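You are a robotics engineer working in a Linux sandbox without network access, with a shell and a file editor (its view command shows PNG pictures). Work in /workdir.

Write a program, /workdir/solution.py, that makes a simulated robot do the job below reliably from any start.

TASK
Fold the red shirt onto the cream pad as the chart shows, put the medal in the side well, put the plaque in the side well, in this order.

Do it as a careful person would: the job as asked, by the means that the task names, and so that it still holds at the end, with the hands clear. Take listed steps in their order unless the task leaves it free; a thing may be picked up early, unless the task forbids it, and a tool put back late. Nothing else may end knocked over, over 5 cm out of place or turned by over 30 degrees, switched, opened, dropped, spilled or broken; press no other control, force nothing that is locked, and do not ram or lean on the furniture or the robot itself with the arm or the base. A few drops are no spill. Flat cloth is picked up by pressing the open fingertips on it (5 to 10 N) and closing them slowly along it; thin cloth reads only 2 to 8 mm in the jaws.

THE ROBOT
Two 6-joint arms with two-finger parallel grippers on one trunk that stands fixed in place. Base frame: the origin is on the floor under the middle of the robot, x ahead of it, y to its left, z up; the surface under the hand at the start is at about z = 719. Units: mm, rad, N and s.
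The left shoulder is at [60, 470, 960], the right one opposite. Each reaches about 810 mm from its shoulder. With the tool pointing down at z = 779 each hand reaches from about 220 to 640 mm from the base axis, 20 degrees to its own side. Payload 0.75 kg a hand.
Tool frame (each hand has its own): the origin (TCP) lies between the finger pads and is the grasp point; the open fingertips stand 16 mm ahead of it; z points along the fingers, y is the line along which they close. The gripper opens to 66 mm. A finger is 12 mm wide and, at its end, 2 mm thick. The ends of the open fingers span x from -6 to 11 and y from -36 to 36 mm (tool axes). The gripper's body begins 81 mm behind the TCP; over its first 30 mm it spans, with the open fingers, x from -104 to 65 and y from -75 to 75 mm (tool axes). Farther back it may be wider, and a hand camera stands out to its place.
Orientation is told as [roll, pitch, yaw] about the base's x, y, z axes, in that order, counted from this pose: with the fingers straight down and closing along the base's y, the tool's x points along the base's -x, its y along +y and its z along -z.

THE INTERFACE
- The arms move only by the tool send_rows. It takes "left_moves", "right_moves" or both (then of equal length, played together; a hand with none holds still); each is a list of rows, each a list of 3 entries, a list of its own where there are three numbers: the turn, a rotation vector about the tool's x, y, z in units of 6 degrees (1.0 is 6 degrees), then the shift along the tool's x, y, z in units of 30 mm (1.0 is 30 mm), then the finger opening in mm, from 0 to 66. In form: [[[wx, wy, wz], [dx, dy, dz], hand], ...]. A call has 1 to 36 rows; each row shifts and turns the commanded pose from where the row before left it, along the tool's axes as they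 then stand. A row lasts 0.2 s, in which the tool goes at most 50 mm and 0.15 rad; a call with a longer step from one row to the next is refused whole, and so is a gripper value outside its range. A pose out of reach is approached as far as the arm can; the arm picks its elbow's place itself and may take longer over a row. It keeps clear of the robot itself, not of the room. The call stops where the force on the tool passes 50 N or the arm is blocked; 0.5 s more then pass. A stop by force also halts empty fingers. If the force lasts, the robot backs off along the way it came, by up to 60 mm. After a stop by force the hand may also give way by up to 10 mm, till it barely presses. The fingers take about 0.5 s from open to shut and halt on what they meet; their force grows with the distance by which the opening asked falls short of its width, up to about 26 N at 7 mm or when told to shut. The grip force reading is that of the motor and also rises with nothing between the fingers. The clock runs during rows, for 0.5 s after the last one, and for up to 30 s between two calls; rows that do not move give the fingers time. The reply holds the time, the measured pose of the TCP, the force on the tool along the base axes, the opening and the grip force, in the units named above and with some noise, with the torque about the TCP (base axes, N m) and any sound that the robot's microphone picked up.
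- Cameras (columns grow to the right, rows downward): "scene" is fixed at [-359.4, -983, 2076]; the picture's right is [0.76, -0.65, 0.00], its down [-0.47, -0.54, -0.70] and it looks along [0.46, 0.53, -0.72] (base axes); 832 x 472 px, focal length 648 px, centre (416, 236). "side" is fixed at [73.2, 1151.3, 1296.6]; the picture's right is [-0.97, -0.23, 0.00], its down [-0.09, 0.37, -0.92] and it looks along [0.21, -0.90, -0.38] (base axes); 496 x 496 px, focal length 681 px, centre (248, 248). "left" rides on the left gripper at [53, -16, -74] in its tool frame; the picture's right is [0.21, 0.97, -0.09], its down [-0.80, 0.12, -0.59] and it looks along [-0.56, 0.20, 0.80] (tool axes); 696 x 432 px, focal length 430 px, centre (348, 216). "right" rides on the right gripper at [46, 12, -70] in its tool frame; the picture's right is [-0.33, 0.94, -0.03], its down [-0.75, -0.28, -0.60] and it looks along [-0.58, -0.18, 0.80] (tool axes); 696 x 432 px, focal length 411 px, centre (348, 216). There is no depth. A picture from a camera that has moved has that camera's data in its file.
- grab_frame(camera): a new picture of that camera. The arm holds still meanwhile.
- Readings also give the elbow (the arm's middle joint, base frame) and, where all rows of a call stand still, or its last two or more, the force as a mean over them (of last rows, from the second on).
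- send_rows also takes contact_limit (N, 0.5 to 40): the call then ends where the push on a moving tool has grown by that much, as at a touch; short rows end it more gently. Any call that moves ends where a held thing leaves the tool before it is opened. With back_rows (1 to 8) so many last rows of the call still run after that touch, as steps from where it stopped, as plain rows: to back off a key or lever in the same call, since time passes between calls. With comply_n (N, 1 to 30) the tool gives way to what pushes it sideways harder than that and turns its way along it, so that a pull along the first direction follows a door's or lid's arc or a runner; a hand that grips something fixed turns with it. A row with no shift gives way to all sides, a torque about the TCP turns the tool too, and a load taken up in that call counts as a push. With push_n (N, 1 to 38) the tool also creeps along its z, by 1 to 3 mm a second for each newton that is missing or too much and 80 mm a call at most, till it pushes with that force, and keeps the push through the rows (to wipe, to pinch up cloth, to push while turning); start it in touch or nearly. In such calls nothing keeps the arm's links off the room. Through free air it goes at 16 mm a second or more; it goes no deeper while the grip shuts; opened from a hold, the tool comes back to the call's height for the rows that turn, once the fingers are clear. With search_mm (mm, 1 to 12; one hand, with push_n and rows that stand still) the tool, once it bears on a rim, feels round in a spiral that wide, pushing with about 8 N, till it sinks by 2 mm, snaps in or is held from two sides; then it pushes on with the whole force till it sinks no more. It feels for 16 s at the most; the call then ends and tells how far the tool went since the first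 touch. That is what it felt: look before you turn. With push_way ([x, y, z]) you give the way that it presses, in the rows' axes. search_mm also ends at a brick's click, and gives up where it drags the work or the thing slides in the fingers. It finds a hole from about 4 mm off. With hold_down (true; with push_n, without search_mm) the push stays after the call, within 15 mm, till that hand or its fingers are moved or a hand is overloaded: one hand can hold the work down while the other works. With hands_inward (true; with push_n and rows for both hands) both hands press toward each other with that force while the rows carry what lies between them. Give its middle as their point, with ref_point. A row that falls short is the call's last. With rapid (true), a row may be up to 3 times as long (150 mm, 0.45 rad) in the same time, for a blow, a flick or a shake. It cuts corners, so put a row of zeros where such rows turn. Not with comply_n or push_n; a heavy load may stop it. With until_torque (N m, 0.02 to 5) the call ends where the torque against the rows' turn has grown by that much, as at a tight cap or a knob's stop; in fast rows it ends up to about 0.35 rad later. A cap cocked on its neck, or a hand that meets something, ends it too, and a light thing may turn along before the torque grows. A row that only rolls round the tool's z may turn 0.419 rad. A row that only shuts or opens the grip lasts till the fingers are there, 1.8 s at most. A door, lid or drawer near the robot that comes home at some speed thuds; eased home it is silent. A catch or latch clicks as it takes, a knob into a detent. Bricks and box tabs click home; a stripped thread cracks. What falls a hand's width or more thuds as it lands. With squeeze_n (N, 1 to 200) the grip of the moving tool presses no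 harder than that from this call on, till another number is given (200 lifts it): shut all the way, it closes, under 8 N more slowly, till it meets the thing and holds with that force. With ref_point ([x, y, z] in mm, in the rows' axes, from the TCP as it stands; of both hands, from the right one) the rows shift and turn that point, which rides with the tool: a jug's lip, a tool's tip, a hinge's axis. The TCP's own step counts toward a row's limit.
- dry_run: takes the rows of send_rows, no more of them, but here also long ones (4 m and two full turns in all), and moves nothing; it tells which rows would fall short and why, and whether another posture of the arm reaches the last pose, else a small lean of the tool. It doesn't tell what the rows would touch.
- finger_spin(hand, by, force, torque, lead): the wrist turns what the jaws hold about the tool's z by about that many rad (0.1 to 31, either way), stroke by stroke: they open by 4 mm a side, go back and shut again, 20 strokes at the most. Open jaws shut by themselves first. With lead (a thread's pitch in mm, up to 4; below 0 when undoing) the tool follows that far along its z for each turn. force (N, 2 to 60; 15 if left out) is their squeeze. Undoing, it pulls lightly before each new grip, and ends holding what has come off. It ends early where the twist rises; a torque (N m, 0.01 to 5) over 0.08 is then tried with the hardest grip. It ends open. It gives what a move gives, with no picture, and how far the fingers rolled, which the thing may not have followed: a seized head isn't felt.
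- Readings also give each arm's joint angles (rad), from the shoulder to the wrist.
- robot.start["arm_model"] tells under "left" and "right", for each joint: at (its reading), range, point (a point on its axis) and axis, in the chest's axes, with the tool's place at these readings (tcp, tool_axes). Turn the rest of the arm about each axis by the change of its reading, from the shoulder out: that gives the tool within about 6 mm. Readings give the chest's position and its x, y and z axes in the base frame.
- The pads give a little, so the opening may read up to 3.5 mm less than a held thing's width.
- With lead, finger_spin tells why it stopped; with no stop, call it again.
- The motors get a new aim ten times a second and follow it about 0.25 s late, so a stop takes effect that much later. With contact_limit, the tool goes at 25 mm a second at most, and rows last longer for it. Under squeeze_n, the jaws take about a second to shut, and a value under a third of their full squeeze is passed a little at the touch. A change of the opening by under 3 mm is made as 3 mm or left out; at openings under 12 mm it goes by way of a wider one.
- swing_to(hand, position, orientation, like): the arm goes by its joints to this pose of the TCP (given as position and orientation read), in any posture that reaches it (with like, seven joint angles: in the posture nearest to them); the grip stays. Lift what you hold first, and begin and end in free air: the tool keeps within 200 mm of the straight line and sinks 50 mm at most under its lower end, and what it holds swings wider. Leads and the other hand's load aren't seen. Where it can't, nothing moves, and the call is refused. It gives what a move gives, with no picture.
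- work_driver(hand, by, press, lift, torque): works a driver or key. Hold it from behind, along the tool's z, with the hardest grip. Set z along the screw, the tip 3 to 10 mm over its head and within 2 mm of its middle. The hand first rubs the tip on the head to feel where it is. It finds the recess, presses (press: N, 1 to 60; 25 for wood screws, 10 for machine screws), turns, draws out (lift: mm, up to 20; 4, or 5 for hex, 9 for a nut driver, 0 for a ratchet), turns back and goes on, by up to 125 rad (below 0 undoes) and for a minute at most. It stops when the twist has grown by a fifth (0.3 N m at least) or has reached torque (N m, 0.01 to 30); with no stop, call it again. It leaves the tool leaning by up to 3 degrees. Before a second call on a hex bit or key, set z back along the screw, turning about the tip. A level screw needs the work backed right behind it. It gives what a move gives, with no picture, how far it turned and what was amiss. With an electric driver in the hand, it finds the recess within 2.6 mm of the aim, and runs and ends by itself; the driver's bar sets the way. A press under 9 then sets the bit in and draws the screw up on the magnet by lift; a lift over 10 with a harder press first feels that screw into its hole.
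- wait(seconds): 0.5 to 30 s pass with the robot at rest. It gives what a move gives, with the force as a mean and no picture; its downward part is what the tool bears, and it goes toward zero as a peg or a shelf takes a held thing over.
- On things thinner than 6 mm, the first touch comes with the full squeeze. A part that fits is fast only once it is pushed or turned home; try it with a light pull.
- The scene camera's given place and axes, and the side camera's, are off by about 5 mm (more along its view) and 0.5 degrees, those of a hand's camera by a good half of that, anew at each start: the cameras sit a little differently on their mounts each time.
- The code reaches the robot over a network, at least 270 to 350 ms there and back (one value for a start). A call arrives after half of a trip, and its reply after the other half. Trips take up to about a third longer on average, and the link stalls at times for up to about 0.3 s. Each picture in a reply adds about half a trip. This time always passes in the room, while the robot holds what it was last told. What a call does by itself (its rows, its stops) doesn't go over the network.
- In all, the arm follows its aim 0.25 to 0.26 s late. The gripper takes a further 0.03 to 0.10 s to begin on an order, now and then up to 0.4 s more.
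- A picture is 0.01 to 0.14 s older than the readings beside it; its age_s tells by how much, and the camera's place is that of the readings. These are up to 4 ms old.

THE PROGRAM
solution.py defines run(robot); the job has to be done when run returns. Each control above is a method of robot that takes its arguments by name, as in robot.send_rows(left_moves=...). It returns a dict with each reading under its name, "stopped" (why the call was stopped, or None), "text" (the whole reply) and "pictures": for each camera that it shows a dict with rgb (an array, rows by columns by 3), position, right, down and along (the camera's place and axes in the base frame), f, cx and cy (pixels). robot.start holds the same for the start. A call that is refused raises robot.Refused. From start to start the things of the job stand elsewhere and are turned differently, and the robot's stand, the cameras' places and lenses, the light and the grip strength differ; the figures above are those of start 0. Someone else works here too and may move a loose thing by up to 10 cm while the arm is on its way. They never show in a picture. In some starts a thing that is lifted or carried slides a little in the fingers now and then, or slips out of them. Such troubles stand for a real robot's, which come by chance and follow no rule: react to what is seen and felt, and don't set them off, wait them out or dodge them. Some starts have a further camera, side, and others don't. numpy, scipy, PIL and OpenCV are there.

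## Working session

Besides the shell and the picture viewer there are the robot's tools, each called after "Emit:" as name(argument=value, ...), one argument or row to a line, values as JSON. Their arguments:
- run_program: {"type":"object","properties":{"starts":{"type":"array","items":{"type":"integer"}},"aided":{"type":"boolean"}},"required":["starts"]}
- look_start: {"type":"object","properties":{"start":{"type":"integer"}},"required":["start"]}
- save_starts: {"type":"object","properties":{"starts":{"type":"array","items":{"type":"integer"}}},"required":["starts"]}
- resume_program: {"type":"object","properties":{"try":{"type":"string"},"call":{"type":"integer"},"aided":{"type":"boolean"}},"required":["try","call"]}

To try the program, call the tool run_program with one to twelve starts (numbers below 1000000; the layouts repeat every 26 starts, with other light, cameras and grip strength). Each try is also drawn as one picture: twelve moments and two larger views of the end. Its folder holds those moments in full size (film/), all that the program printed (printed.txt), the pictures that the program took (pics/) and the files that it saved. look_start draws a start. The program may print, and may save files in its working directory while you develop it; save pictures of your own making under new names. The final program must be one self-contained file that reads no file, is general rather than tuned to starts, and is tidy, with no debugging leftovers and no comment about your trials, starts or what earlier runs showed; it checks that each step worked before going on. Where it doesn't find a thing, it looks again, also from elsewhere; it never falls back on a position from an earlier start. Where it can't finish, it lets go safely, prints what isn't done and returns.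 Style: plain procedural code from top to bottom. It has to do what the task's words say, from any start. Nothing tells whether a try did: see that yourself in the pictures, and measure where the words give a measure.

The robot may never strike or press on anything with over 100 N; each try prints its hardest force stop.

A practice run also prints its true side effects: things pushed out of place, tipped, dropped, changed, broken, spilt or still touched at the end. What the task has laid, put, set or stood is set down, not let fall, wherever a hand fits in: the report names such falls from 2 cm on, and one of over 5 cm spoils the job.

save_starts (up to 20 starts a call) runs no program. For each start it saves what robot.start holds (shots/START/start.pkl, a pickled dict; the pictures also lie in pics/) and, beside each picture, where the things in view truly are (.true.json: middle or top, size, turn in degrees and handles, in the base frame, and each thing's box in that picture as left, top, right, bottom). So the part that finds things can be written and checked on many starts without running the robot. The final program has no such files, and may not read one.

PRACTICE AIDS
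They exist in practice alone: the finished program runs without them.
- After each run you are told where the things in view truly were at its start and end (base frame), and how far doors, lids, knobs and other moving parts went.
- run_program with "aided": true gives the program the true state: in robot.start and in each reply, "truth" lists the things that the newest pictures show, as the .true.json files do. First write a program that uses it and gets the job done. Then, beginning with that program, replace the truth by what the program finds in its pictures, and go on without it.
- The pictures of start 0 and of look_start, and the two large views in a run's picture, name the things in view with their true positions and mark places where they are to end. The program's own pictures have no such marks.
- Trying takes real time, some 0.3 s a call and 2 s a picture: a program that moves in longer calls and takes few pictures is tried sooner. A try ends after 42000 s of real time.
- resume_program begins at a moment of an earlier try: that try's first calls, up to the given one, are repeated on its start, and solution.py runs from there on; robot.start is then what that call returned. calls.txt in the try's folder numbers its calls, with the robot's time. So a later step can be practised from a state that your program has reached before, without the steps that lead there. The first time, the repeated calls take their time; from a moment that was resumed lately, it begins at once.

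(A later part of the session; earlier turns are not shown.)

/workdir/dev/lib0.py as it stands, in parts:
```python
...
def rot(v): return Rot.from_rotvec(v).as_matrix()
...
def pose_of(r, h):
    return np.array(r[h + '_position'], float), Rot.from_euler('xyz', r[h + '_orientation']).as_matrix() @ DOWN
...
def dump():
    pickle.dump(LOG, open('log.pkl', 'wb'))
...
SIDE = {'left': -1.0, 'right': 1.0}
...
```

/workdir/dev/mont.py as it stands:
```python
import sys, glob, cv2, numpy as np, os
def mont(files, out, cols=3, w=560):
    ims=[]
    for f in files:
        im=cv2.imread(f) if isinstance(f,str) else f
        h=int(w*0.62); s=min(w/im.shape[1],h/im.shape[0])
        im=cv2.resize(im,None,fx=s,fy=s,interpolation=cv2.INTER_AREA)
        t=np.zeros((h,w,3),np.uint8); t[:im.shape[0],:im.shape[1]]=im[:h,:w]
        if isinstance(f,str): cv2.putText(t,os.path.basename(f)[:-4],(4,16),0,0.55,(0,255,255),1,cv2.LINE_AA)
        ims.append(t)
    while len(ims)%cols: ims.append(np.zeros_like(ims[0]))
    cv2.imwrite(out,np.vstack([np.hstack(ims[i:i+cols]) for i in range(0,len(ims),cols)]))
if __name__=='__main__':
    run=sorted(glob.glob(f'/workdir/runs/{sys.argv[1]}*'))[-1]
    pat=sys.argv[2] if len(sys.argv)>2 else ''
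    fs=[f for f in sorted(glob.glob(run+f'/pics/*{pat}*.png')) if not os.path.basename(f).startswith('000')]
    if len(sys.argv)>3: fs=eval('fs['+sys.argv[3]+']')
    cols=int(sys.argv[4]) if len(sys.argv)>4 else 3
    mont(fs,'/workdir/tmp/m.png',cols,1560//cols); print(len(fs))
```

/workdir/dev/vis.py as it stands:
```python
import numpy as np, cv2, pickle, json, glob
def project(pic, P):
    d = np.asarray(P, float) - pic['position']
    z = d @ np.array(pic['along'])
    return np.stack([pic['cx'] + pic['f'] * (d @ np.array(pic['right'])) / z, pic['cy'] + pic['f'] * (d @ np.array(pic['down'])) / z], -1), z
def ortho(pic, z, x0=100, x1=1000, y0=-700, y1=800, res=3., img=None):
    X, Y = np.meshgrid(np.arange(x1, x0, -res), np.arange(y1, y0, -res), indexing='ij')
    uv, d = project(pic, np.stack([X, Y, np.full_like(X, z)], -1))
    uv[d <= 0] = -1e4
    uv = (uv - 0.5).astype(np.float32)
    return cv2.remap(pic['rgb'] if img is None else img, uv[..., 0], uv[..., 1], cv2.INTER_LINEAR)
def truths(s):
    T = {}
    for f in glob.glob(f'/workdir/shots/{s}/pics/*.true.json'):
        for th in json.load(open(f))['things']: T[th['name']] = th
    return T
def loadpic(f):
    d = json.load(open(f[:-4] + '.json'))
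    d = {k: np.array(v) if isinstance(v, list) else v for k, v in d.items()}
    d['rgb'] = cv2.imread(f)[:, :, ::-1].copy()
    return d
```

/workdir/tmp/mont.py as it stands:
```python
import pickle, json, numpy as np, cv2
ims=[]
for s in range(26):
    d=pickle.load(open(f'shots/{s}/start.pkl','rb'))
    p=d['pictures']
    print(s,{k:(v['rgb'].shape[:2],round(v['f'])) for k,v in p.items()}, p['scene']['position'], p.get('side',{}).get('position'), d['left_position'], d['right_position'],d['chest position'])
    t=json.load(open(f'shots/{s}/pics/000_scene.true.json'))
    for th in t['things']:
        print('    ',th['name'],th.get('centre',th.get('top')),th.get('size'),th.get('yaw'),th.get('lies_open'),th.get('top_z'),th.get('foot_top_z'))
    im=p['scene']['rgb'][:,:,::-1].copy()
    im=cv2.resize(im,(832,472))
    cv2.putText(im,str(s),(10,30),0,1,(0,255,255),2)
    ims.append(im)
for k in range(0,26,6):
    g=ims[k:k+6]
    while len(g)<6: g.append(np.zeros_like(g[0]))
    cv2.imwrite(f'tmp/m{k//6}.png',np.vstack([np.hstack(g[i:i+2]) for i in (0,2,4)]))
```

Emit:
run_program(
  starts=[8,14,24,3],
  aided=true,
)

```text
start 8: the program ran to its end; ended at 128 s after 92 calls; force stops 0; side effects: none; picture: runs/006_start8/film.png
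truly, at the start (base frame, mm): red shirt middle [399.0, -20.0, 746.0], its own corners (two of the hem, then the upper outer ends) [[344.0, -24.0, 727.0], [405.0, -16.0, 726.0], [408.0, -90.0, 726.0], [400.0, 103.0, 726.0]], the middle of its top edge [455.0, -4.0, 726.0], 22% lying open; medal middle [324.0, -254.0, 735.0], turned -107.0 degrees; side well top [395.0, 351.0, 730.0], turned -89.0 degrees; plaque middle [437.0, -257.0, 733.0], turned -157.0 degrees; shadow box middle [392.0, 461.0, 740.0], turned -89.0 degrees
truly, at the end (base frame, mm): red shirt middle [399.0, -20.0, 746.0], its own corners (two of the hem, then the upper outer ends) [[344.0, -24.0, 727.0], [405.0, -16.0, 726.0], [408.0, -90.0, 726.0], [400.0, 103.0, 726.0]], the middle of its top edge [455.0, -4.0, 726.0], 22% lying open; medal middle [324.0, -254.0, 735.0], turned -107.0 degrees; side well top [395.0, 351.0, 730.0], turned -89.0 degrees; plaque middle [437.0, -257.0, 733.0], turned -157.0 degrees; pad middle [391.0, 504.0, 738.0]; shadow box middle [392.0, 461.0, 740.0], turned -89.0 degrees
6.1, 2.6, -1.3] w 65.9 0.1 None
right [ 52.6444726   12.8321814  -70.28417052] [[-0.25  0.97  0.01]
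 [-0.79 -0.2  -0.57]
 [-0.55 -0.15  0.82]]
 t 67.0 right [ 421.9 -257.   958.3] err [-2.2 -2.3 -7. ] rerr [-0.7  0.8 -0.3] F [-3.8, -2.4, -1.5] w 65.9 0.0 None
 t 69.9 right [ 533.2 -179.9  921.7] err [-3.3  0.9 -7.4] rerr [-0.8  0.4  0.9] F [0.4, -0.1, 0.9] w 65.9 0.0 None
 t 72.8 right [ 353.1 -309.8  946.7] err [-0.1 -0.8 -8.4] rerr [-0.8  1.2 -0.7] F [1.5, 1.6, -0.9] w 65.9 0.1 None
 t 76.1 right [352.  -14.1 865.8] err [ -0.7  -5.7 -10.3] rerr [-1.5  0.7  0.3] F [-3.2, -4.4, 0.1] w 65.9 0.1 None
 t 78.8 right [ 332.4 -184.4 1138.1] err [  1.7   5.2 -11.5] rerr [-1.3  1.1 -0.1] F [1.4, 3.9, 2.0] w 65.9 0.1 None
 t 81.6 right [ 365.5 -219.2 1024.7] err [ -0.2   0.6 -10.8] rerr [-1.1  1.5  0.3] F [3.6, 1.3, 0.3] w 65.9 0.1 None
 t 83.8 right [ 363.5 -182.4  878.3] err [-1.7 -3.5 -6. ] rerr [-0.6  0.7 -0.7] F [-2.4, -2.4, -0.2] w 65.9 0.0 None
 t 86.2 right [ 428.4 -301.2  919. ] err [ -2.5   1.6 -13.1] rerr [-0.8  1.5 -0.1] F [3.4, 2.0, 0.8] w 65.9 0.1 None
 t 89.8 right [ 386.5 -134.4  903.9] err [-2.8  0.5 -4.9] rerr [-0.6  0.1  0.9] F [0.3, 1.2, 1.2] w 65.9 0.0 None
 t 91.7 right [ 462.9 -230.1 1034.9] err [ -0.1  -0.3 -18.8] rerr [-0.8  2.2  0.3] F [1.6, 0.3, -1.5] w 65.9 0.1 None
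 t 96.2 right [ 392.6 -121.5  911.6] err [ 0.3 -2.5 -5.1] rerr [-0.2  0.7 -0.9] F [-0.2, 0.4, 0.5] w 65.9 0.0 None
 t 99.6 right [ 312.7  -25.8 1021.4] err [  0.2  -2.5 -10.2] rerr [-1.2  0.7  0.5] F [-2.1, -3.3, -0.8] w 65.9 0.1 None
 t 103.1 right [ 438.7 -252.6  961.5] err [-2.7  2.5 -7.1] rerr [-0.4  0.7 -0. ] F [-0.9, -0.1, -0.1] w 65.9 0.0 None
 t 106.7 right [ 459.9 -243.3  883.7] err [-3.3  0.1 -6.5] rerr [-0.7  0.4  0.7] F [1.4, -0.7, -0.3] w 65.9 0.0 None
 t 110.3 right [ 466.4 -254.8  953.8] err [-1.6 -3.1 -8. ] rerr [-0.8  0.8 -0.7] F [-4.4, -2.2, -0.4] w 65.9 0.1 None
 t 113.0 right [410.4 -32.  988.4] err [ -0.5   0.1 -21.5] rerr [-1.8  1.8 -0.4] F [2.9, 4.4, -0.4] w 65.9 0.0 None
 t 116.0 right [ 371.6 -232.6 1023.8] err [  0.1   2.8 -10.7] rerr [-1.1  1.2  0.7] F [2.7, 2.2, 0.6] w 65.9 0.0 None
 t 118.0 right [ 393.9 -226.2  931. ] err [-2.9 -3.5 -7.2] rerr [-0.4  1.5  0.1] F [-2.7, -2.3, -0.6] w 65.9 0.1 None
 t 120.3 right [453.2 -57.7 922.3] err [ -2.5  -4.3 -11. ] rerr [-1.2  1.1 -0.7] F [-4.0, -4.1, -0.3] w 65.9 0.0 None
 t 122.8 right [ 316.1  -71.4 1028.4] err [  2.2   1.3 -16.8] rerr [-1.5  1.2  0.4] F [3.3, 4.3, 2.0] w 65.9 0.1 None
95.65134143829346

start 14: the program ran to its end; ended at 127 s after 92 calls; force stops 0; side effects: none; picture: runs/006_start14/film.png
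truly, at the start (base frame, mm): red shirt middle [363.0, -75.0, 742.0], its own corners (two of the hem, then the upper outer ends) [[312.0, -96.0, 723.0], [368.0, -70.0, 722.0], [393.0, -139.0, 721.0], [325.0, 42.0, 721.0]], the middle of its top edge [411.0, -43.0, 722.0], 22% lying open; medal middle [281.0, -328.0, 729.0], turned -106.0 degrees; side well top [342.0, 272.0, 726.0], turned -87.0 degrees; plaque middle [407.0, -362.0, 728.0], turned -106.0 degrees; spray bottle trigger middle [537.0, -803.0, 1085.0], turned to -0.0 degrees (shut 0.0, open 20.0); spray bottle middle [573.0, -799.0, 995.0], turned 7.0 degrees; shadow box middle [337.0, 382.0, 736.0], turned -87.0 degrees
truly, at the end (base frame, mm): red shirt middle [363.0, -75.0, 742.0], its own corners (two of the hem, then the upper outer ends) [[312.0, -96.0, 723.0], [368.0, -70.0, 722.0], [393.0, -139.0, 721.0], [325.0, 42.0, 721.0]], the middle of its top edge [411.0, -43.0, 722.0], 22% lying open; medal middle [281.0, -328.0, 729.0], turned -106.0 degrees; side well top [342.0, 272.0, 726.0], turned -87.0 degrees; plaque middle [407.0, -362.0, 728.0], turned -106.0 degrees; spray bottle trigger middle [537.0, -803.0, 1085.0], turned to -0.0 degrees (shut 0.0, open 20.0); spray bottle middle [573.0, -799.0, 995.0], turned 7.0 degrees; pad middle [335.0, 425.0, 734.0]
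truly, parts that move: spray bottle trigger turns from 0 (shut) to 20 (open) degrees: -0 at the start, -0 to -0 on the way, -0 at the end
.1] F [-3.7, 0.0, -1.6] w 66.1 0.1 None
right [ 50.20462352  15.52773392 -68.80345381] [[-0.24  0.97  0.03]
 [-0.78 -0.17 -0.6 ]
 [-0.58 -0.17  0.8 ]]
 t 65.5 right [ 328.3 -142.   891.5] err [-2.9 -4.5 -6.5] rerr [-1.1  0.7 -0.5] F [-2.5, -4.1, 0.0] w 66.1 0.1 None
 t 68.1 right [ 348.6 -345.4  898.3] err [-1.4  0.8 -6.7] rerr [-0.6  1.  -0.4] F [1.1, 2.4, -1.0] w 66.1 0.1 None
 t 70.7 right [305.  -51.1 948.9] err [-1.1 -5.1 -9.9] rerr [-1.3  0.5  0.2] F [-3.0, -4.2, -0.9] w 66.1 0.1 None
 t 72.9 right [ 421.5 -255.7  957.3] err [-2.6 -1.  -8. ] rerr [-0.6  1.  -0.4] F [-4.1, -3.1, -0.1] w 66.1 0.1 None
 t 75.8 right [ 535.1 -180.9  920.8] err [-1.4 -0.1 -8.3] rerr [-0.7  0.3  0.6] F [1.7, -0.2, 1.3] w 66.1 0.1 None
 t 79.3 right [ 353.9 -309.8  946.9] err [ 0.7 -0.8 -8.2] rerr [-0.6  1.  -0.8] F [3.0, 1.6, -0.2] w 66.1 0.1 None
 t 82.7 right [351.9 -14.7 865.4] err [ -0.8  -6.3 -10.7] rerr [-1.5  0.7  0.4] F [-2.5, -4.8, 0.6] w 66.1 0.0 None
 t 85.4 right [ 332.5 -185.4 1138.7] err [  1.8   4.2 -10.9] rerr [-1.   1.2 -0.1] F [1.4, 1.6, 0.9] w 66.1 0.0 None
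 t 87.6 right [ 366.7 -219.7 1025.3] err [  1.    0.1 -10.2] rerr [-1.4  1.4  0. ] F [3.5, 1.5, 1.3] w 66.1 0.0 None
 t 89.8 right [ 361.7 -182.9  877. ] err [-3.5 -4.  -7.3] rerr [-0.9  0.9 -0.5] F [-4.7, -2.5, -0.8] w 66.1 0.0 None
 t 92.8 right [ 428.7 -301.3  919.6] err [ -2.2   1.5 -12.5] rerr [-0.5  1.3 -0.3] F [2.8, 2.7, -0.1] w 66.1 0.1 None
 t 96.5 right [ 386.9 -135.5  903.1] err [-2.4 -0.6 -5.7] rerr [-0.4  0.3  1. ] F [-0.6, 0.6, 1.1] w 66.1 0.0 None
 t 100.2 right [ 391.7 -121.9  901.8] err [ -0.6  -2.9 -14.9] rerr [-1.1  1.3 -0.8] F [2.0, 3.1, -0.2] w 66.1 0.2 None
 t 103.6 right [ 311.9  -26.4 1019.6] err [ -0.6  -3.1 -12. ] rerr [-1.6  0.4  0.5] F [-2.1, -4.0, -1.5] w 66.1 0.0 None
 t 107.1 right [ 440.2 -253.4  963.4] err [-1.2  1.7 -5.2] rerr [ 0.   0.3 -0.3] F [0.7, 1.9, 0.5] w 66.1 0.1 None
 t 111.3 right [ 461.2 -243.4  885.5] err [-2.   0.  -4.7] rerr [-0.5  0.   1. ] F [0.8, 0.6, 0.2] w 66.1 0.2 None
 t 114.9 right [ 465.3 -254.6  952.7] err [-2.7 -2.9 -9.1] rerr [-0.7  1.1 -0.7] F [-3.9, -2.3, -1.2] w 66.1 0.1 None
 t 117.2 right [409.8 -31.5 988.9] err [ -1.1   0.6 -21. ] rerr [-1.8  1.7 -0.2] F [4.0, 5.3, 0.5] w 66.1 0.2 None
 t 120.2 right [ 372.4 -232.7 1023.4] err [  0.9   2.7 -11.1] rerr [-0.9  0.9  0.7] F [3.0, 1.8, 0.3] w 66.1 0.1 None
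 t 122.2 right [ 392.7 -226.   930.5] err [-4.1 -3.3 -7.7] rerr [-0.5  1.6  0.2] F [-3.6, -2.5, -0.9] w 66.1 0.1 None
94.61462163925171

start 24: the program ran to its end; ended at 123 s after 92 calls; force stops 0; side effects: none; picture: runs/006_start24/film.png
truly, at the start (base frame, mm): red shirt middle [517.0, 45.0, 735.0], its own corners (two of the hem, then the upper outer ends) [[466.0, 22.0, 716.0], [521.0, 51.0, 715.0], [549.0, -17.0, 715.0], [473.0, 160.0, 715.0]], the middle of its top edge [563.0, 80.0, 715.0], 22% lying open; medal middle [389.0, -242.0, 722.0], turned -114.0 degrees; side well top [562.0, 307.0, 719.0], turned -93.0 degrees; plaque middle [538.0, -277.0, 722.0], turned -96.0 degrees
truly, at the end (base frame, mm): red shirt middle [517.0, 45.0, 735.0], its own corners (two of the hem, then the upper outer ends) [[466.0, 22.0, 716.0], [521.0, 51.0, 715.0], [549.0, -17.0, 715.0], [473.0, 160.0, 715.0]], the middle of its top edge [563.0, 80.0, 715.0], 22% lying open; medal middle [389.0, -242.0, 722.0], turned -114.0 degrees; side well top [562.0, 307.0, 719.0], turned -93.0 degrees; plaque middle [538.0, -277.0, 722.0], turned -96.0 degrees
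-0.1] F [-0.1, -0.2, -2.0] w 65.9 0.0 None
right [ 50.56330611  13.35894831 -70.6939925 ] [[-0.25  0.97  0.02]
 [-0.77 -0.18 -0.61]
 [-0.59 -0.17  0.79]]
 t 63.6 right [ 360.9 -124.6 1031.9] err [-0.3 -3.3 -8.3] rerr [-1.  1. -0.] F [-2.2, -2.9, -1.9] w 65.9 0.1 None
 t 65.7 right [ 357.7 -168.9  971.4] err [ -1.5   2.  -13.6] rerr [-1.5  1.3 -0.1] F [3.1, 3.1, 1.2] w 65.9 0.0 None
 t 68.3 right [ 438.9 -236.2  976.6] err [-4.1 -0.4 -7.8] rerr [-0.8  1.1 -0.5] F [-2.9, -1.5, -0.3] w 65.9 0.0 None
 t 71.1 right [ 329.8 -142.2  890.9] err [-1.4 -4.7 -7.1] rerr [-0.8  0.9  0.1] F [-2.9, -3.3, -0.7] w 65.9 0.0 None
 t 73.6 right [ 348.  -344.8  898.4] err [-2.   1.4 -6.6] rerr [-0.6  1.  -0.2] F [2.1, 2.3, -0.2] w 65.9 0.0 None
 t 76.5 right [305.2 -50.9 949.4] err [-0.9 -4.9 -9.4] rerr [-1.4  0.6  0.4] F [-2.9, -3.6, -0.6] w 65.9 0.1 None
 t 78.7 right [ 421.7 -255.4  958.3] err [-2.4 -0.7 -7. ] rerr [-0.4  0.9 -0.4] F [-3.9, -2.1, -1.3] w 65.9 0.0 None
 t 81.4 right [ 534.  -180.6  919.8] err [-2.5  0.2 -9.3] rerr [-0.9  0.5  0.8] F [1.4, 0.9, 0.7] w 65.9 0.1 None
 t 84.2 right [ 353.9 -309.7  946.6] err [ 0.7 -0.7 -8.5] rerr [-0.5  1.1 -1. ] F [2.5, 1.5, -0.9] w 65.9 0.0 None
 t 87.4 right [351.3 -14.4 865.7] err [ -1.4  -6.  -10.4] rerr [-1.4  0.7  0.2] F [-3.1, -3.9, 0.7] w 65.9 0.1 None
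 t 90.8 right [ 366.4 -218.8 1024.5] err [  0.7   1.  -11. ] rerr [-0.9  1.3 -0. ] F [2.9, 1.6, 0.0] w 65.9 0.1 None
 t 92.9 right [ 362.8 -183.   877.3] err [-2.4 -4.1 -7. ] rerr [-0.9  0.6 -0.7] F [-3.0, -2.3, -0.5] w 65.9 0.1 None
 t 95.2 right [ 429.6 -301.2  918.9] err [ -1.3   1.6 -13.2] rerr [-0.8  1.3 -0.1] F [3.1, 2.7, 0.5] w 65.9 0.1 None
 t 98.7 right [ 386.8 -134.7  903. ] err [-2.5  0.2 -5.8] rerr [-0.4  0.4  0.9] F [-1.2, -0.3, 1.0] w 65.9 0.0 None
 t 102.3 right [ 392.3 -123.2  901.4] err [  0.   -4.2 -15.3] rerr [-1.4  1.2 -0.8] F [2.4, 3.7, -0.4] w 65.9 0.0 None
 t 106.2 right [ 311.8  -25.9 1021.3] err [ -0.7  -2.6 -10.3] rerr [-1.3  0.7  0.3] F [-2.6, -2.9, -0.8] w 65.9 0.1 None
 t 109.6 right [ 439.6 -253.   963.5] err [-1.8  2.1 -5.1] rerr [-0.1  0.5 -0.2] F [0.5, 1.3, 0.9] w 65.9 0.1 None
 t 113.0 right [ 460.2 -242.8  884.8] err [-3.   0.6 -5.4] rerr [-0.6  0.4  1. ] F [0.0, 1.1, 1.1] w 65.9 0.0 None
 t 116.5 right [ 466.4 -254.6  953.3] err [-1.6 -2.9 -8.5] rerr [-0.7  1.2 -0.7] F [-2.3, -1.8, -0.6] w 65.9 0.0 None
 t 119.0 right [ 373.6 -235.9 1024. ] err [  2.1  -0.5 -10.5] rerr [-1.   1.3  0.2] F [2.3, 2.2, 1.1] w 65.9 0.0 None
91.9231903553009

start 3: the program ran to its end; ended at 123 s after 92 calls; force stops 0; side effects: none; picture: runs/006_start3/film.png
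truly, at the start (base frame, mm): red shirt middle [361.0, -196.0, 749.0], its own corners (two of the hem, then the upper outer ends) [[306.0, -208.0, 730.0], [366.0, -191.0, 729.0], [379.0, -263.0, 729.0], [342.0, -74.0, 729.0]], the middle of its top edge [413.0, -171.0, 729.0], 22% lying open; medal middle [348.0, -421.0, 736.0], turned -106.0 degrees; side well top [385.0, 168.0, 733.0], turned -92.0 degrees; plaque middle [464.0, -389.0, 736.0], turned -51.0 degrees; shadow box middle [389.0, 278.0, 743.0], turned -92.0 degrees; pad middle [391.0, 321.0, 741.0]
truly, at the end (base frame, mm): red shirt middle [361.0, -196.0, 749.0], its own corners (two of the hem, then the upper outer ends) [[306.0, -208.0, 730.0], [366.0, -191.0, 729.0], [379.0, -263.0, 729.0], [342.0, -74.0, 729.0]], the middle of its top edge [413.0, -171.0, 729.0], 22% lying open; medal middle [348.0, -421.0, 736.0], turned -106.0 degrees; side well top [385.0, 168.0, 733.0], turned -92.0 degrees; plaque middle [464.0, -389.0, 736.0], turned -51.0 degrees
truly, parts that move: white frame strut turns from 0 (shut) to 38 (open) degrees: 38.4 at the start, 38.4 to 38.4 on the way, 38.4 at the end
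0.8] F [-2.3, 2.4, -2.1] w 66.0 0.0 None
right [ 48.55548337  19.68441375 -71.89171642] [[-0.26  0.97 -0.02]
 [-0.8  -0.23 -0.56]
 [-0.55 -0.13  0.83]]
 t 65.6 right [ 328.5 -141.7  891.4] err [-2.7 -4.2 -6.6] rerr [-1.1  0.8 -0.3] F [-2.2, -2.7, 0.5] w 66.0 0.1 None
 t 68.1 right [ 347.3 -345.   898.2] err [-2.7  1.2 -6.8] rerr [-0.5  1.2 -0.1] F [1.8, 2.9, -0.8] w 66.0 0.1 None
 t 70.5 right [305.7 -51.5 949.7] err [-0.4 -5.5 -9.1] rerr [-1.4  0.3 -0.1] F [-2.6, -4.0, -1.0] w 66.0 0.1 None
 t 72.7 right [ 421.  -255.1  958.3] err [-3.1 -0.4 -7. ] rerr [-0.3  1.   0.1] F [-3.7, -1.7, -0.5] w 66.0 0.1 None
 t 75.4 right [ 533.7 -179.6  922.5] err [-2.8  1.2 -6.6] rerr [-0.8  0.4  0.7] F [-0.5, 1.2, 0.5] w 66.0 0.1 None
 t 78.6 right [ 353.9 -309.8  946.6] err [ 0.7 -0.8 -8.5] rerr [-0.6  0.9 -0.8] F [2.5, 1.6, -0.6] w 66.0 0.0 None
 t 82.0 right [352.1 -14.6 866. ] err [ -0.6  -6.2 -10.1] rerr [-1.3  0.7 -0. ] F [-3.3, -3.4, 0.4] w 66.0 0.1 None
 t 84.6 right [ 332.3 -184.1 1138.3] err [  1.6   5.5 -11.3] rerr [-1.3  1.1 -0.1] F [2.3, 4.1, 2.1] w 66.0 0.0 None
 t 86.8 right [ 366.2 -218.6 1024.7] err [  0.5   1.2 -10.8] rerr [-1.5  1.4  0. ] F [2.2, 1.3, 0.2] w 66.0 0.1 None
 t 88.8 right [ 363.1 -182.9  877.6] err [-2.1 -4.  -6.7] rerr [-0.7  0.9 -0.5] F [-4.2, -2.7, -0.3] w 66.0 0.0 None
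 t 91.7 right [ 427.8 -300.5  918.6] err [ -3.1   2.3 -13.5] rerr [-0.8  1.5 -0.1] F [2.5, 2.8, -1.2] w 66.0 0.0 None
 t 95.2 right [ 386.6 -134.7  904.4] err [-2.7  0.2 -4.4] rerr [-0.7  0.2  0.9] F [-0.4, 0.7, 0.8] w 66.0 0.1 None
 t 97.0 right [ 462.3 -228.7 1034.2] err [ -0.7   1.1 -19.5] rerr [-1.   2.3  0.6] F [0.6, 0.8, -0.1] w 66.0 0.1 None
 t 100.7 right [ 392.6 -121.1  912.8] err [ 0.3 -2.1 -3.9] rerr [-0.2  0.4 -0.7] F [-0.2, 0.2, 0.9] w 66.0 0.0 None
 t 104.1 right [ 312.5  -25.7 1021.3] err [ -0.   -2.4 -10.3] rerr [-1.2  0.6  0.1] F [-2.0, -3.5, -0.5] w 66.0 0.0 None
 t 107.9 right [ 439.5 -252.1  962.2] err [-1.9  3.  -6.4] rerr [-0.2  0.4  0.2] F [0.3, 1.1, 1.3] w 66.0 0.0 None
 t 110.0 right [ 388.3 -167.1 1049.9] err [ -1.6   0.3 -19.7] rerr [-2.2  1.9  0.8] F [-0.3, 0.3, 0.0] w 66.0 0.1 None
 t 112.9 right [ 460.9 -243.5  886. ] err [-2.3 -0.1 -4.2] rerr [-0.2 -0.1  0.8] F [-0.2, 0.2, 1.2] w 66.0 0.0 None
 t 116.4 right [ 466.  -254.8  953.6] err [-2.  -3.1 -8.2] rerr [-0.5  1.3 -0.8] F [-4.5, -2.3, -0.5] w 66.0 0.1 None
 t 118.5 right [410.3 -31.7 988.5] err [ -0.6   0.4 -21.4] rerr [-1.8  1.8 -0.4] F [3.1, 4.8, 0.0] w 66.0 0.1 None
94.95368885993958
```

```bash
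cd /workdir; for d in runs/00[6-9]*; do head -1 $d/printed.txt; tail -1 $d/printed.txt; done; python3 dev/mont.py 007 left 0:12 4
```

```text
wall 1799071371.1347747
94.61462163925171
wall 1799071370.9032307
91.9231903553009
wall 1799071370.993665
94.95368885993958
wall 1799071367.6141164
95.65134143829346Traceback (most recent call last):
  File "/workdir/dev/mont.py", line 14, in <module>
    run=sorted(glob.glob(f'/workdir/runs/{sys.argv[1]}*'))[-1]
        ~~~~~~~~~~~~~~~~~~~~~~~~~~~~~~~~~~~~~~~~~~~~~~~~~~^^^^
IndexError: list index out of range
```

View /workdir/tmp/m.png

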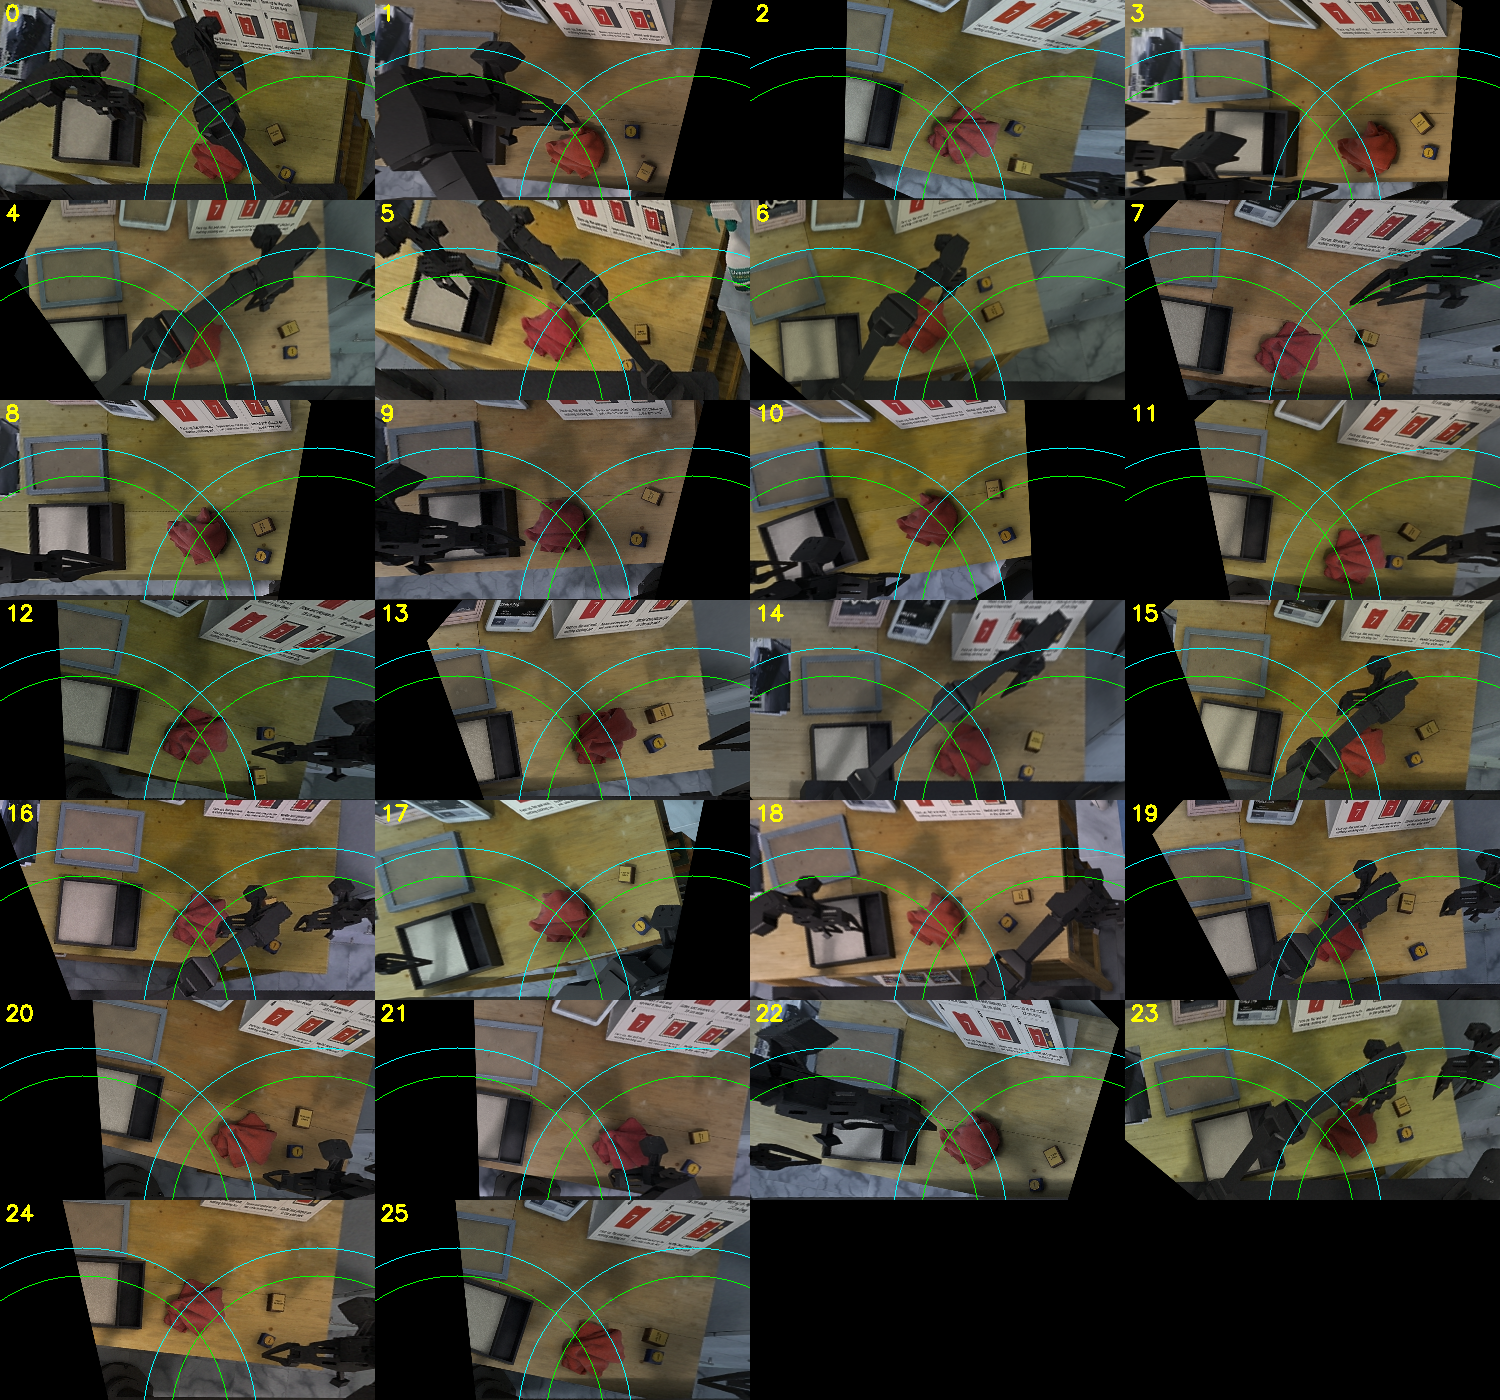

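```bash
cd /workdir; cat > tmp/a.py <<'E'
exec(open('dev/vis.py').read())
L=pickle.load(open('runs/006_start14/log.pkl','rb'))
z=720
ims=[]
for tag,r,c in L:
    if tag=='grab':
        for k,p in r['pictures'].items():
            im=ortho(p,z,res=3.,x0=150,x1=950,y0=-600,y1=550)[:,:,::-1].copy()
            for x,y in ((281,-328),(407,-362),(342,272),(335,425),(325,42)): cv2.drawMarker(im,(int((550-y)/3),int((950-x)/3)),(0,255,0),0,8)
            ims.append(im)
ims=ims[:6]+ims[24:29]+ims[-1:]
cv2.imwrite('tmp/m.png',np.vstack([np.hstack(ims[i:i+4]) for i in range(0,12,4)]))
E
python3 tmp/a.py
```

```text
(no output)
```

View /workdir/tmp/m.png

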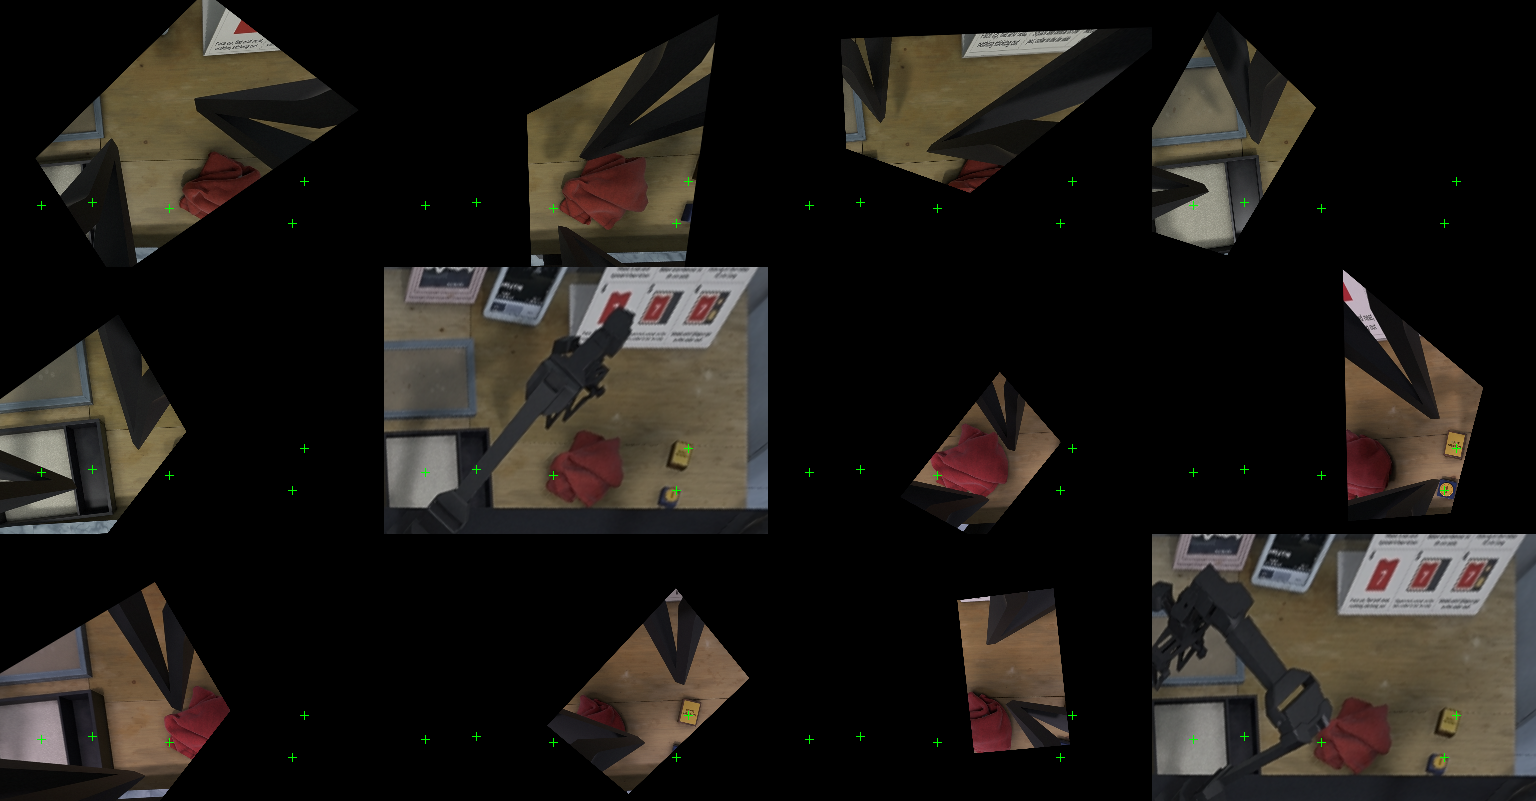

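```bash
cd /workdir; cat > dev/ba.py <<'E'
import sys
exec(open('dev/lib0.py').read()); exec(open('dev/vis.py').read())
from scipy.optimize import least_squares
from scipy.spatial import cKDTree
from scipy.sparse import lil_matrix
s=int(sys.argv[1])
L=pickle.load(open(f'runs/006_start{s}/log.pkl','rb')); T=truths(s); z=T['medal']['foot_top_z'][0]
pics=[]
for tag,r,c in L:
    if tag!='grab': last=r; continue
    for k,p in r['pictures'].items():
        p=dict(p); p['name']=k
        if k!='scene': p['q']=np.array(last[k+'_joint angles']); p['pose']=pose_of(last,k)
        pics.append(p)
pics=[p for p in pics if p['name']!='scene']+[pics[-1]]
fm={}
for h in('left','right'):
    v=np.percentile([p['rgb'].max(2) for p in pics if p['name']==h],80,axis=0)
    fm[h]=cv2.erode((v>85).astype(np.uint8),np.ones((11,11),np.uint8),borderValue=0)
fm['scene']=np.ones((472,832),np.uint8)
sift=cv2.SIFT_create(1500,contrastThreshold=0.006)
res=1.
for p in pics:
    g=cv2.cvtColor(p['rgb'],cv2.COLOR_RGB2GRAY)
    o=ortho(p,z,res=res,img=cv2.GaussianBlur(g,(0,0),0.7),x0=150,x1=900,y0=-600,y1=650); m=ortho(p,z,res=res,img=fm[p['name']],x0=150,x1=900,y0=-600,y1=650)
    kp=sift.detect(o,m); dist=cv2.distanceTransform(m,cv2.DIST_L2,3)
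    kp=list({k.pt:k for k in kp if dist[int(k.pt[1]),int(k.pt[0])]>2.5*k.size}.values())
    for k in kp: k.angle=0
    kp,de=sift.compute(o,kp)
    P=np.array([[900-k.pt[1]*res,650-k.pt[0]*res,z] for k in kp]); p['P']=P; p['de']=de
    d=P-p['position']; p['d']=d/np.linalg.norm(d,axis=1)[:,None]
M=[]
for i,a in enumerate(pics):
    for j,b in enumerate(pics[:i]):
        D=np.linalg.norm(a['P'][:,None,:2]-b['P'][None,:,:2],axis=2)
        E=(a['de']**2).sum(1)[:,None]+(b['de']**2).sum(1)[None]-2*a['de']@b['de'].T
        E[D>80]=1e9
        k=E.argmin(1); e=np.partition(E,1,axis=1)
        ok=(e[:,0]<0.6*e[:,1])&(e[:,0]<250**2)&(E.argmin(0)[k]==np.arange(len(k)))
        ia=np.nonzero(ok)[0]; ib=k[ok]
        if len(ia)<10: continue
        H,inl=cv2.findHomography(a['P'][ia,:2],b['P'][ib,:2],cv2.RANSAC,1.5)
        if H is None or inl.sum()<10: continue
        inl=inl.ravel()>0
        for u,v in list(zip(ia[inl],ib[inl]))[:60]: M.append((i,j,*a['d'][u],*b['d'][v]))
M=np.array(M); I=M[:,0].astype(int); J=M[:,1].astype(int)
print(len(M),np.bincount(np.r_[I,J],minlength=len(pics)))
for p in pics: p.pop('rgb')
pickle.dump((pics,M,z),open(f'tmp/ba{s}.pkl','wb'))
E
for s in 14 8 24 3; do python3 dev/ba.py $s; done
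cat > dev/ba2.py <<'E'
import sys
exec(open('dev/lib0.py').read())
from scipy.optimize import least_squares
np.set_printoptions(precision=2,suppress=True,linewidth=170)
s=int(sys.argv[1]); pics,M,z=pickle.load(open(f'tmp/ba{s}.pkl','rb'))
M=M[::3]
I=M[:,0].astype(int); J=M[:,1].astype(int); n=len(pics)
C=np.array([p['position'] for p in pics]); TCP=np.array([p['pose'][0] if 'pose' in p else p['position'] for p in pics])
def joints(h,q):
    s=SIDE[h]; o=np.array([60,-470*s,960.]); R=rot([0,0,s*q[0]])
    ax=[np.array([0,0,1.]),R[:,1],R[:,1]]; e=o+R@rot([0,q[1],0])@[60,0,300]; pts=[o,o,e]
    R=R@rot([0,q[1]+q[3],0]); w=e+300*R[:,2]; ax.append(R[:,2]); R=R@rot([0,0,s*q[4]]); ax.append(R[:,1]); R=R@rot([0,q[5],0]); ax.append(R[:,2]); pts+=[w,w,w]
    return np.array(ax),np.array(pts)
def resid(W,V,zz):
    R=Rot.from_rotvec(W).as_matrix(); c=TCP+V+np.einsum('nij,nj->ni',R,C-TCP)
    out=[]
    for K,d in((I,M[:,2:5]),(J,M[:,5:8])):
        d=np.einsum('nij,nj->ni',R[K],d); out.append((c[K]+d*((zz-c[K,2])/d[:,2])[:,None])[:,:2])
    return (out[0]-out[1]).ravel()
def rob(r): return r/(1+(r/1.)**2)**.25
def f(x):
    x=x.reshape(n,6); return np.r_[rob(resid(x[:,:3]/57.3,x[:,3:],z)),x[:,:3].ravel()/4,x[:,3:].ravel()/1.5]
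x=least_squares(f,np.zeros(6*n),max_nfev=15).x.reshape(n,6)
print('free',np.median(abs(resid(x[:,:3]/57.3,x[:,3:],z))))
for p,v in list(zip(pics,x))[:-1]:
    ax,pts=joints(p['name'],p['q'])
    Jm=np.vstack([ax.T,np.cross(ax,p['pose'][0]-pts).T/57.3])
    if len(sys.argv)>2: print(p['name'][0],p['q'][[0,1,3,4,5,6]],'w',v[:3],'tool',p['pose'][1].T@v[:3],'v',v[3:])
pickle.dump(x,open(f'tmp/bax{s}.pkl','wb'))
E
python3 dev/ba2.py 14 v
```

```text
11381 [ 687  286  466  643  672  392  750  809  535  498  591  535   66  714
  695 1114 1013  975  617  924  261  450  579  698  250  601  432 1048
  876  171  350  264  122  671  443  205  409  627  743  570   10]
15547 [1004  838  751  660  434 1299  669  690 1375  224  815  949 1233 1348
 1146  243 1136 1002 1059 1128  653  459  634  323  961 1093  187  481
  213  876  351  678  482  217  493  575 1160  663  813  886  893]
16559 [ 651  674 1196  206  316  627  221 1053 1104  548  957  664  410  494
  113  723  659  387  715  875 1266 1452  935  972 1148  801 1048  962
 1115  873 1402  925  857  721  501 1202 1077  644 1194 1154  276]
11528 [ 719 1000  372  358  904  883 1075  797  409 1054  944  920  149  926
  996  766  752  921  923  628   21  224  396  376  266  501   47  681
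  590   70  265   50  426  107  819  343  458  161  339  719  701]
free 0.43560288160018956
l [ 0.73  0.66  0.77 -0.43  1.44 -1.94] w [ 1.71  3.58 -2.84] tool [ 1.48 -2.74  3.75] v [  3.06   3.76 -10.8 ]
l [ 1.07  0.52  1.26 -0.23  1.4  -0.69] w [ 2.28  2.73 -2.92] tool [2.62 1.1  3.62] v [ 4.82  3.15 -4.77]
l [ 0.52  0.75  1.08  0.14  1.38 -0.14] w [-0.66  2.5  -3.87] tool [1.84 2.19 3.66] v [ 0.31 -1.51 -2.04]
l [0.27 0.39 1.48 0.34 1.45 0.94] w [-2.83 -0.43 -4.87] tool [0.43 1.83 5.33] v [-5.8   0.43 -3.05]
l [0.78 0.51 1.32 0.16 1.56 1.4 ] w [-2.93  1.98 -3.73] tool [0.34 2.44 4.51] v [-2.37  8.42 -2.33]
l [0.59 0.81 0.79 0.01 1.55 1.77] w [-1.59  0.82 -4.66] tool [-0.18  1.7   4.69] v [-8.2   6.08 -3.39]
l [ 1.17  0.58  0.93 -0.54  1.79 -0.37] w [ 3.13  3.79 -2.09] tool [2.38 2.02 4.33] v [ 6.07  3.79 -6.07]
l [1.   0.64 0.56 0.07 2.05 0.3 ] w [ 1.04  2.52 -4.52] tool [0.36 2.72 4.51] v [ 4.2   2.52 -4.8 ]
l [0.69 0.3  1.77 0.21 1.11 0.75] w [-1.67  1.43 -3.11] tool [0.9  1.98 3.13] v [-1.33  1.99 -5.37]
l [0.95 0.72 1.02 0.2  1.68 0.09] w [-0.22  2.98 -3.88] tool [1.24 2.49 4.03] v [ 3.71  1.66 -0.05]
l [ 0.53  0.36  1.65  0.01  1.17 -0.51] w [-0.14  2.96 -3.36] tool [2.5  1.51 3.4 ] v [ 0.62 -2.7  -2.75]
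l [0.73 0.41 1.21 0.17 1.69 1.62] w [-1.72  2.28 -4.13] tool [-1.34  2.07  4.38] v [-1.58  5.93 -5.14]
l [0.72 0.96 0.75 0.18 0.97 1.92] w [ 1.17  0.75 -3.33] tool [-2.13  0.27  2.9 ] v [ 0.11  2.61 -3.78]
l [0.74 0.37 1.44 0.28 1.45 1.48] w [-2.55  1.31 -3.94] tool [-0.28  2.31  4.28] v [-2.68  6.94 -3.55]
l [ 0.45  0.56  1.29  0.01  1.35 -2.1 ] w [-3.18  2.54 -4.84] tool [-1.   -3.63  5.08] v [ 2.1   4.62 -6.59]
l [0.66 0.39 1.39 0.27 1.62 0.39] w [-1.61  2.12 -3.75] tool [0.77 2.24 3.95] v [-0.31 -0.36 -3.72]
l [ 0.83  0.43  1.07  0.05  1.74 -0.33] w [ 0.37  2.66 -4.11] tool [2.   1.73 4.14] v [ 2.06  1.02 -4.88]
l [0.71 0.29 1.49 0.17 1.44 0.39] w [-0.35  2.26 -3.68] tool [0.51 2.51 3.5 ] v [ 0.3  -1.1  -5.27]
l [0.46 0.22 1.61 0.22 1.16 1.97] w [-1.26  0.91 -4.75] tool [-2.08  1.5   4.29] v [-3.16  1.83 -8.13]
l [0.15 0.23 1.37 0.59 1.67 0.04] w [-1.77  0.35 -4.6 ] tool [1.17 2.7  3.96] v [ 3.55 -6.07  1.25]
r [ 0.88  0.62  1.28  0.02  1.67 -0.25] w [-0.85  0.48 -3.23] tool [-1.35  0.58  3.03] v [ 0.13 -0.6   2.63]
r [ 0.55  0.    2.16 -0.26  0.99 -0.84] w [ 1.26  0.73 -4.17] tool [-1.5  -0.7   4.09] v [-0.98 -0.65  1.19]
r [ 0.94  0.46  1.3   0.25  1.38 -0.29] w [-0.28  1.55 -3.3 ] tool [-1.12  0.03  3.48] v [-1.6  -4.39  3.47]
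r [ 0.59  0.61  1.1  -0.12  1.95 -0.43] w [ 0.21  0.4  -2.9 ] tool [-1.82 -0.23  2.28] v [-0.24  0.01  2.52]
r [0.35 0.62 1.24 0.65 1.16 1.34] w [ 0.78  2.56 -2.22] tool [0.46 1.08 3.27] v [-0.35 -1.83  3.97]
r [ 0.6   0.12  1.83 -0.17  1.4  -0.45] w [ 0.86  0.66 -3.67] tool [-1.9  -0.28  3.31] v [-0.95 -0.27  1.42]
r [0.98 0.76 1.05 0.06 1.33 1.85] w [-0.37  2.18 -3.56] tool [1.74 1.15 3.63] v [ 2.7  -5.27  2.36]
r [0.81 0.19 1.06 0.   1.92 0.3 ] w [ 0.53  1.47 -2.34] tool [-1.24  1.05  2.3 ] v [-1.15 -4.61 -0.39]
r [ 0.49  0.1   1.61  0.4   1.44 -0.  ] w [ 0.75  2.18 -2.64] tool [-1.65  0.52  3.04] v [ 0.32 -2.89  3.66]
r [ 0.61  0.64  1.35  0.31  1.64 -0.25] w [-2.07 -0.83 -3.01] tool [ 0.67 -0.48  3.65] v [-2.58  2.82  1.64]
r [ 0.58  0.5   1.41 -0.3   1.65 -1.35] w [ 0.81  0.43 -3.53] tool [-1.31 -2.02  2.73] v [0.17 0.05 1.72]
r [0.56 0.53 1.45 0.61 1.35 1.42] w [-1.07  1.93 -2.5 ] tool [0.45 0.48 3.27] v [2.04 0.88 4.1 ]
r [ 1.02  0.42  1.62 -0.62  1.03 -1.5 ] w [ 0.65  0.6  -4.02] tool [-1.72 -0.72  3.67] v [-1.48 -4.28 -0.  ]
r [1.02 0.44 1.1  0.09 1.46 1.04] w [ 0.07  2.34 -2.75] tool [-0.02  1.84  3.11] v [ 0.24 -7.23  2.35]
r [ 0.76  0.44  1.4  -0.55  1.58 -1.56] w [ 1.17  0.51 -3.5 ] tool [-1.24 -2.07  2.84] v [-1.15 -0.66 -1.01]
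r [0.25 0.55 1.51 0.68 1.32 1.1 ] w [ 0.92  2.69 -2.54] tool [-0.01  2.03  3.22] v [ 4.66 -2.12  5.77]
r [ 0.53  0.59  1.09 -0.11  1.75 -1.54] w [ 0.94  0.95 -3.24] tool [-0.72 -2.12  2.69] v [-0.67 -1.51  2.12]
r [ 0.96  0.5   1.13 -0.2   1.19 -2.03] w [ 0.79  2.   -3.1 ] tool [-0.49 -1.42  3.45] v [-2.83 -6.17  3.25]
r [ 0.72  0.15  1.5  -0.15  1.55 -0.21] w [ 1.1   1.13 -3.17] tool [-1.85  0.17  3.02] v [-2.05 -2.89 -0.18]
r [ 0.83  0.45  1.47 -0.42  1.57  0.01] w [ 0.67  0.9  -3.54] tool [-2.24  1.34  2.64] v [ 0.19 -1.29  2.22]
```

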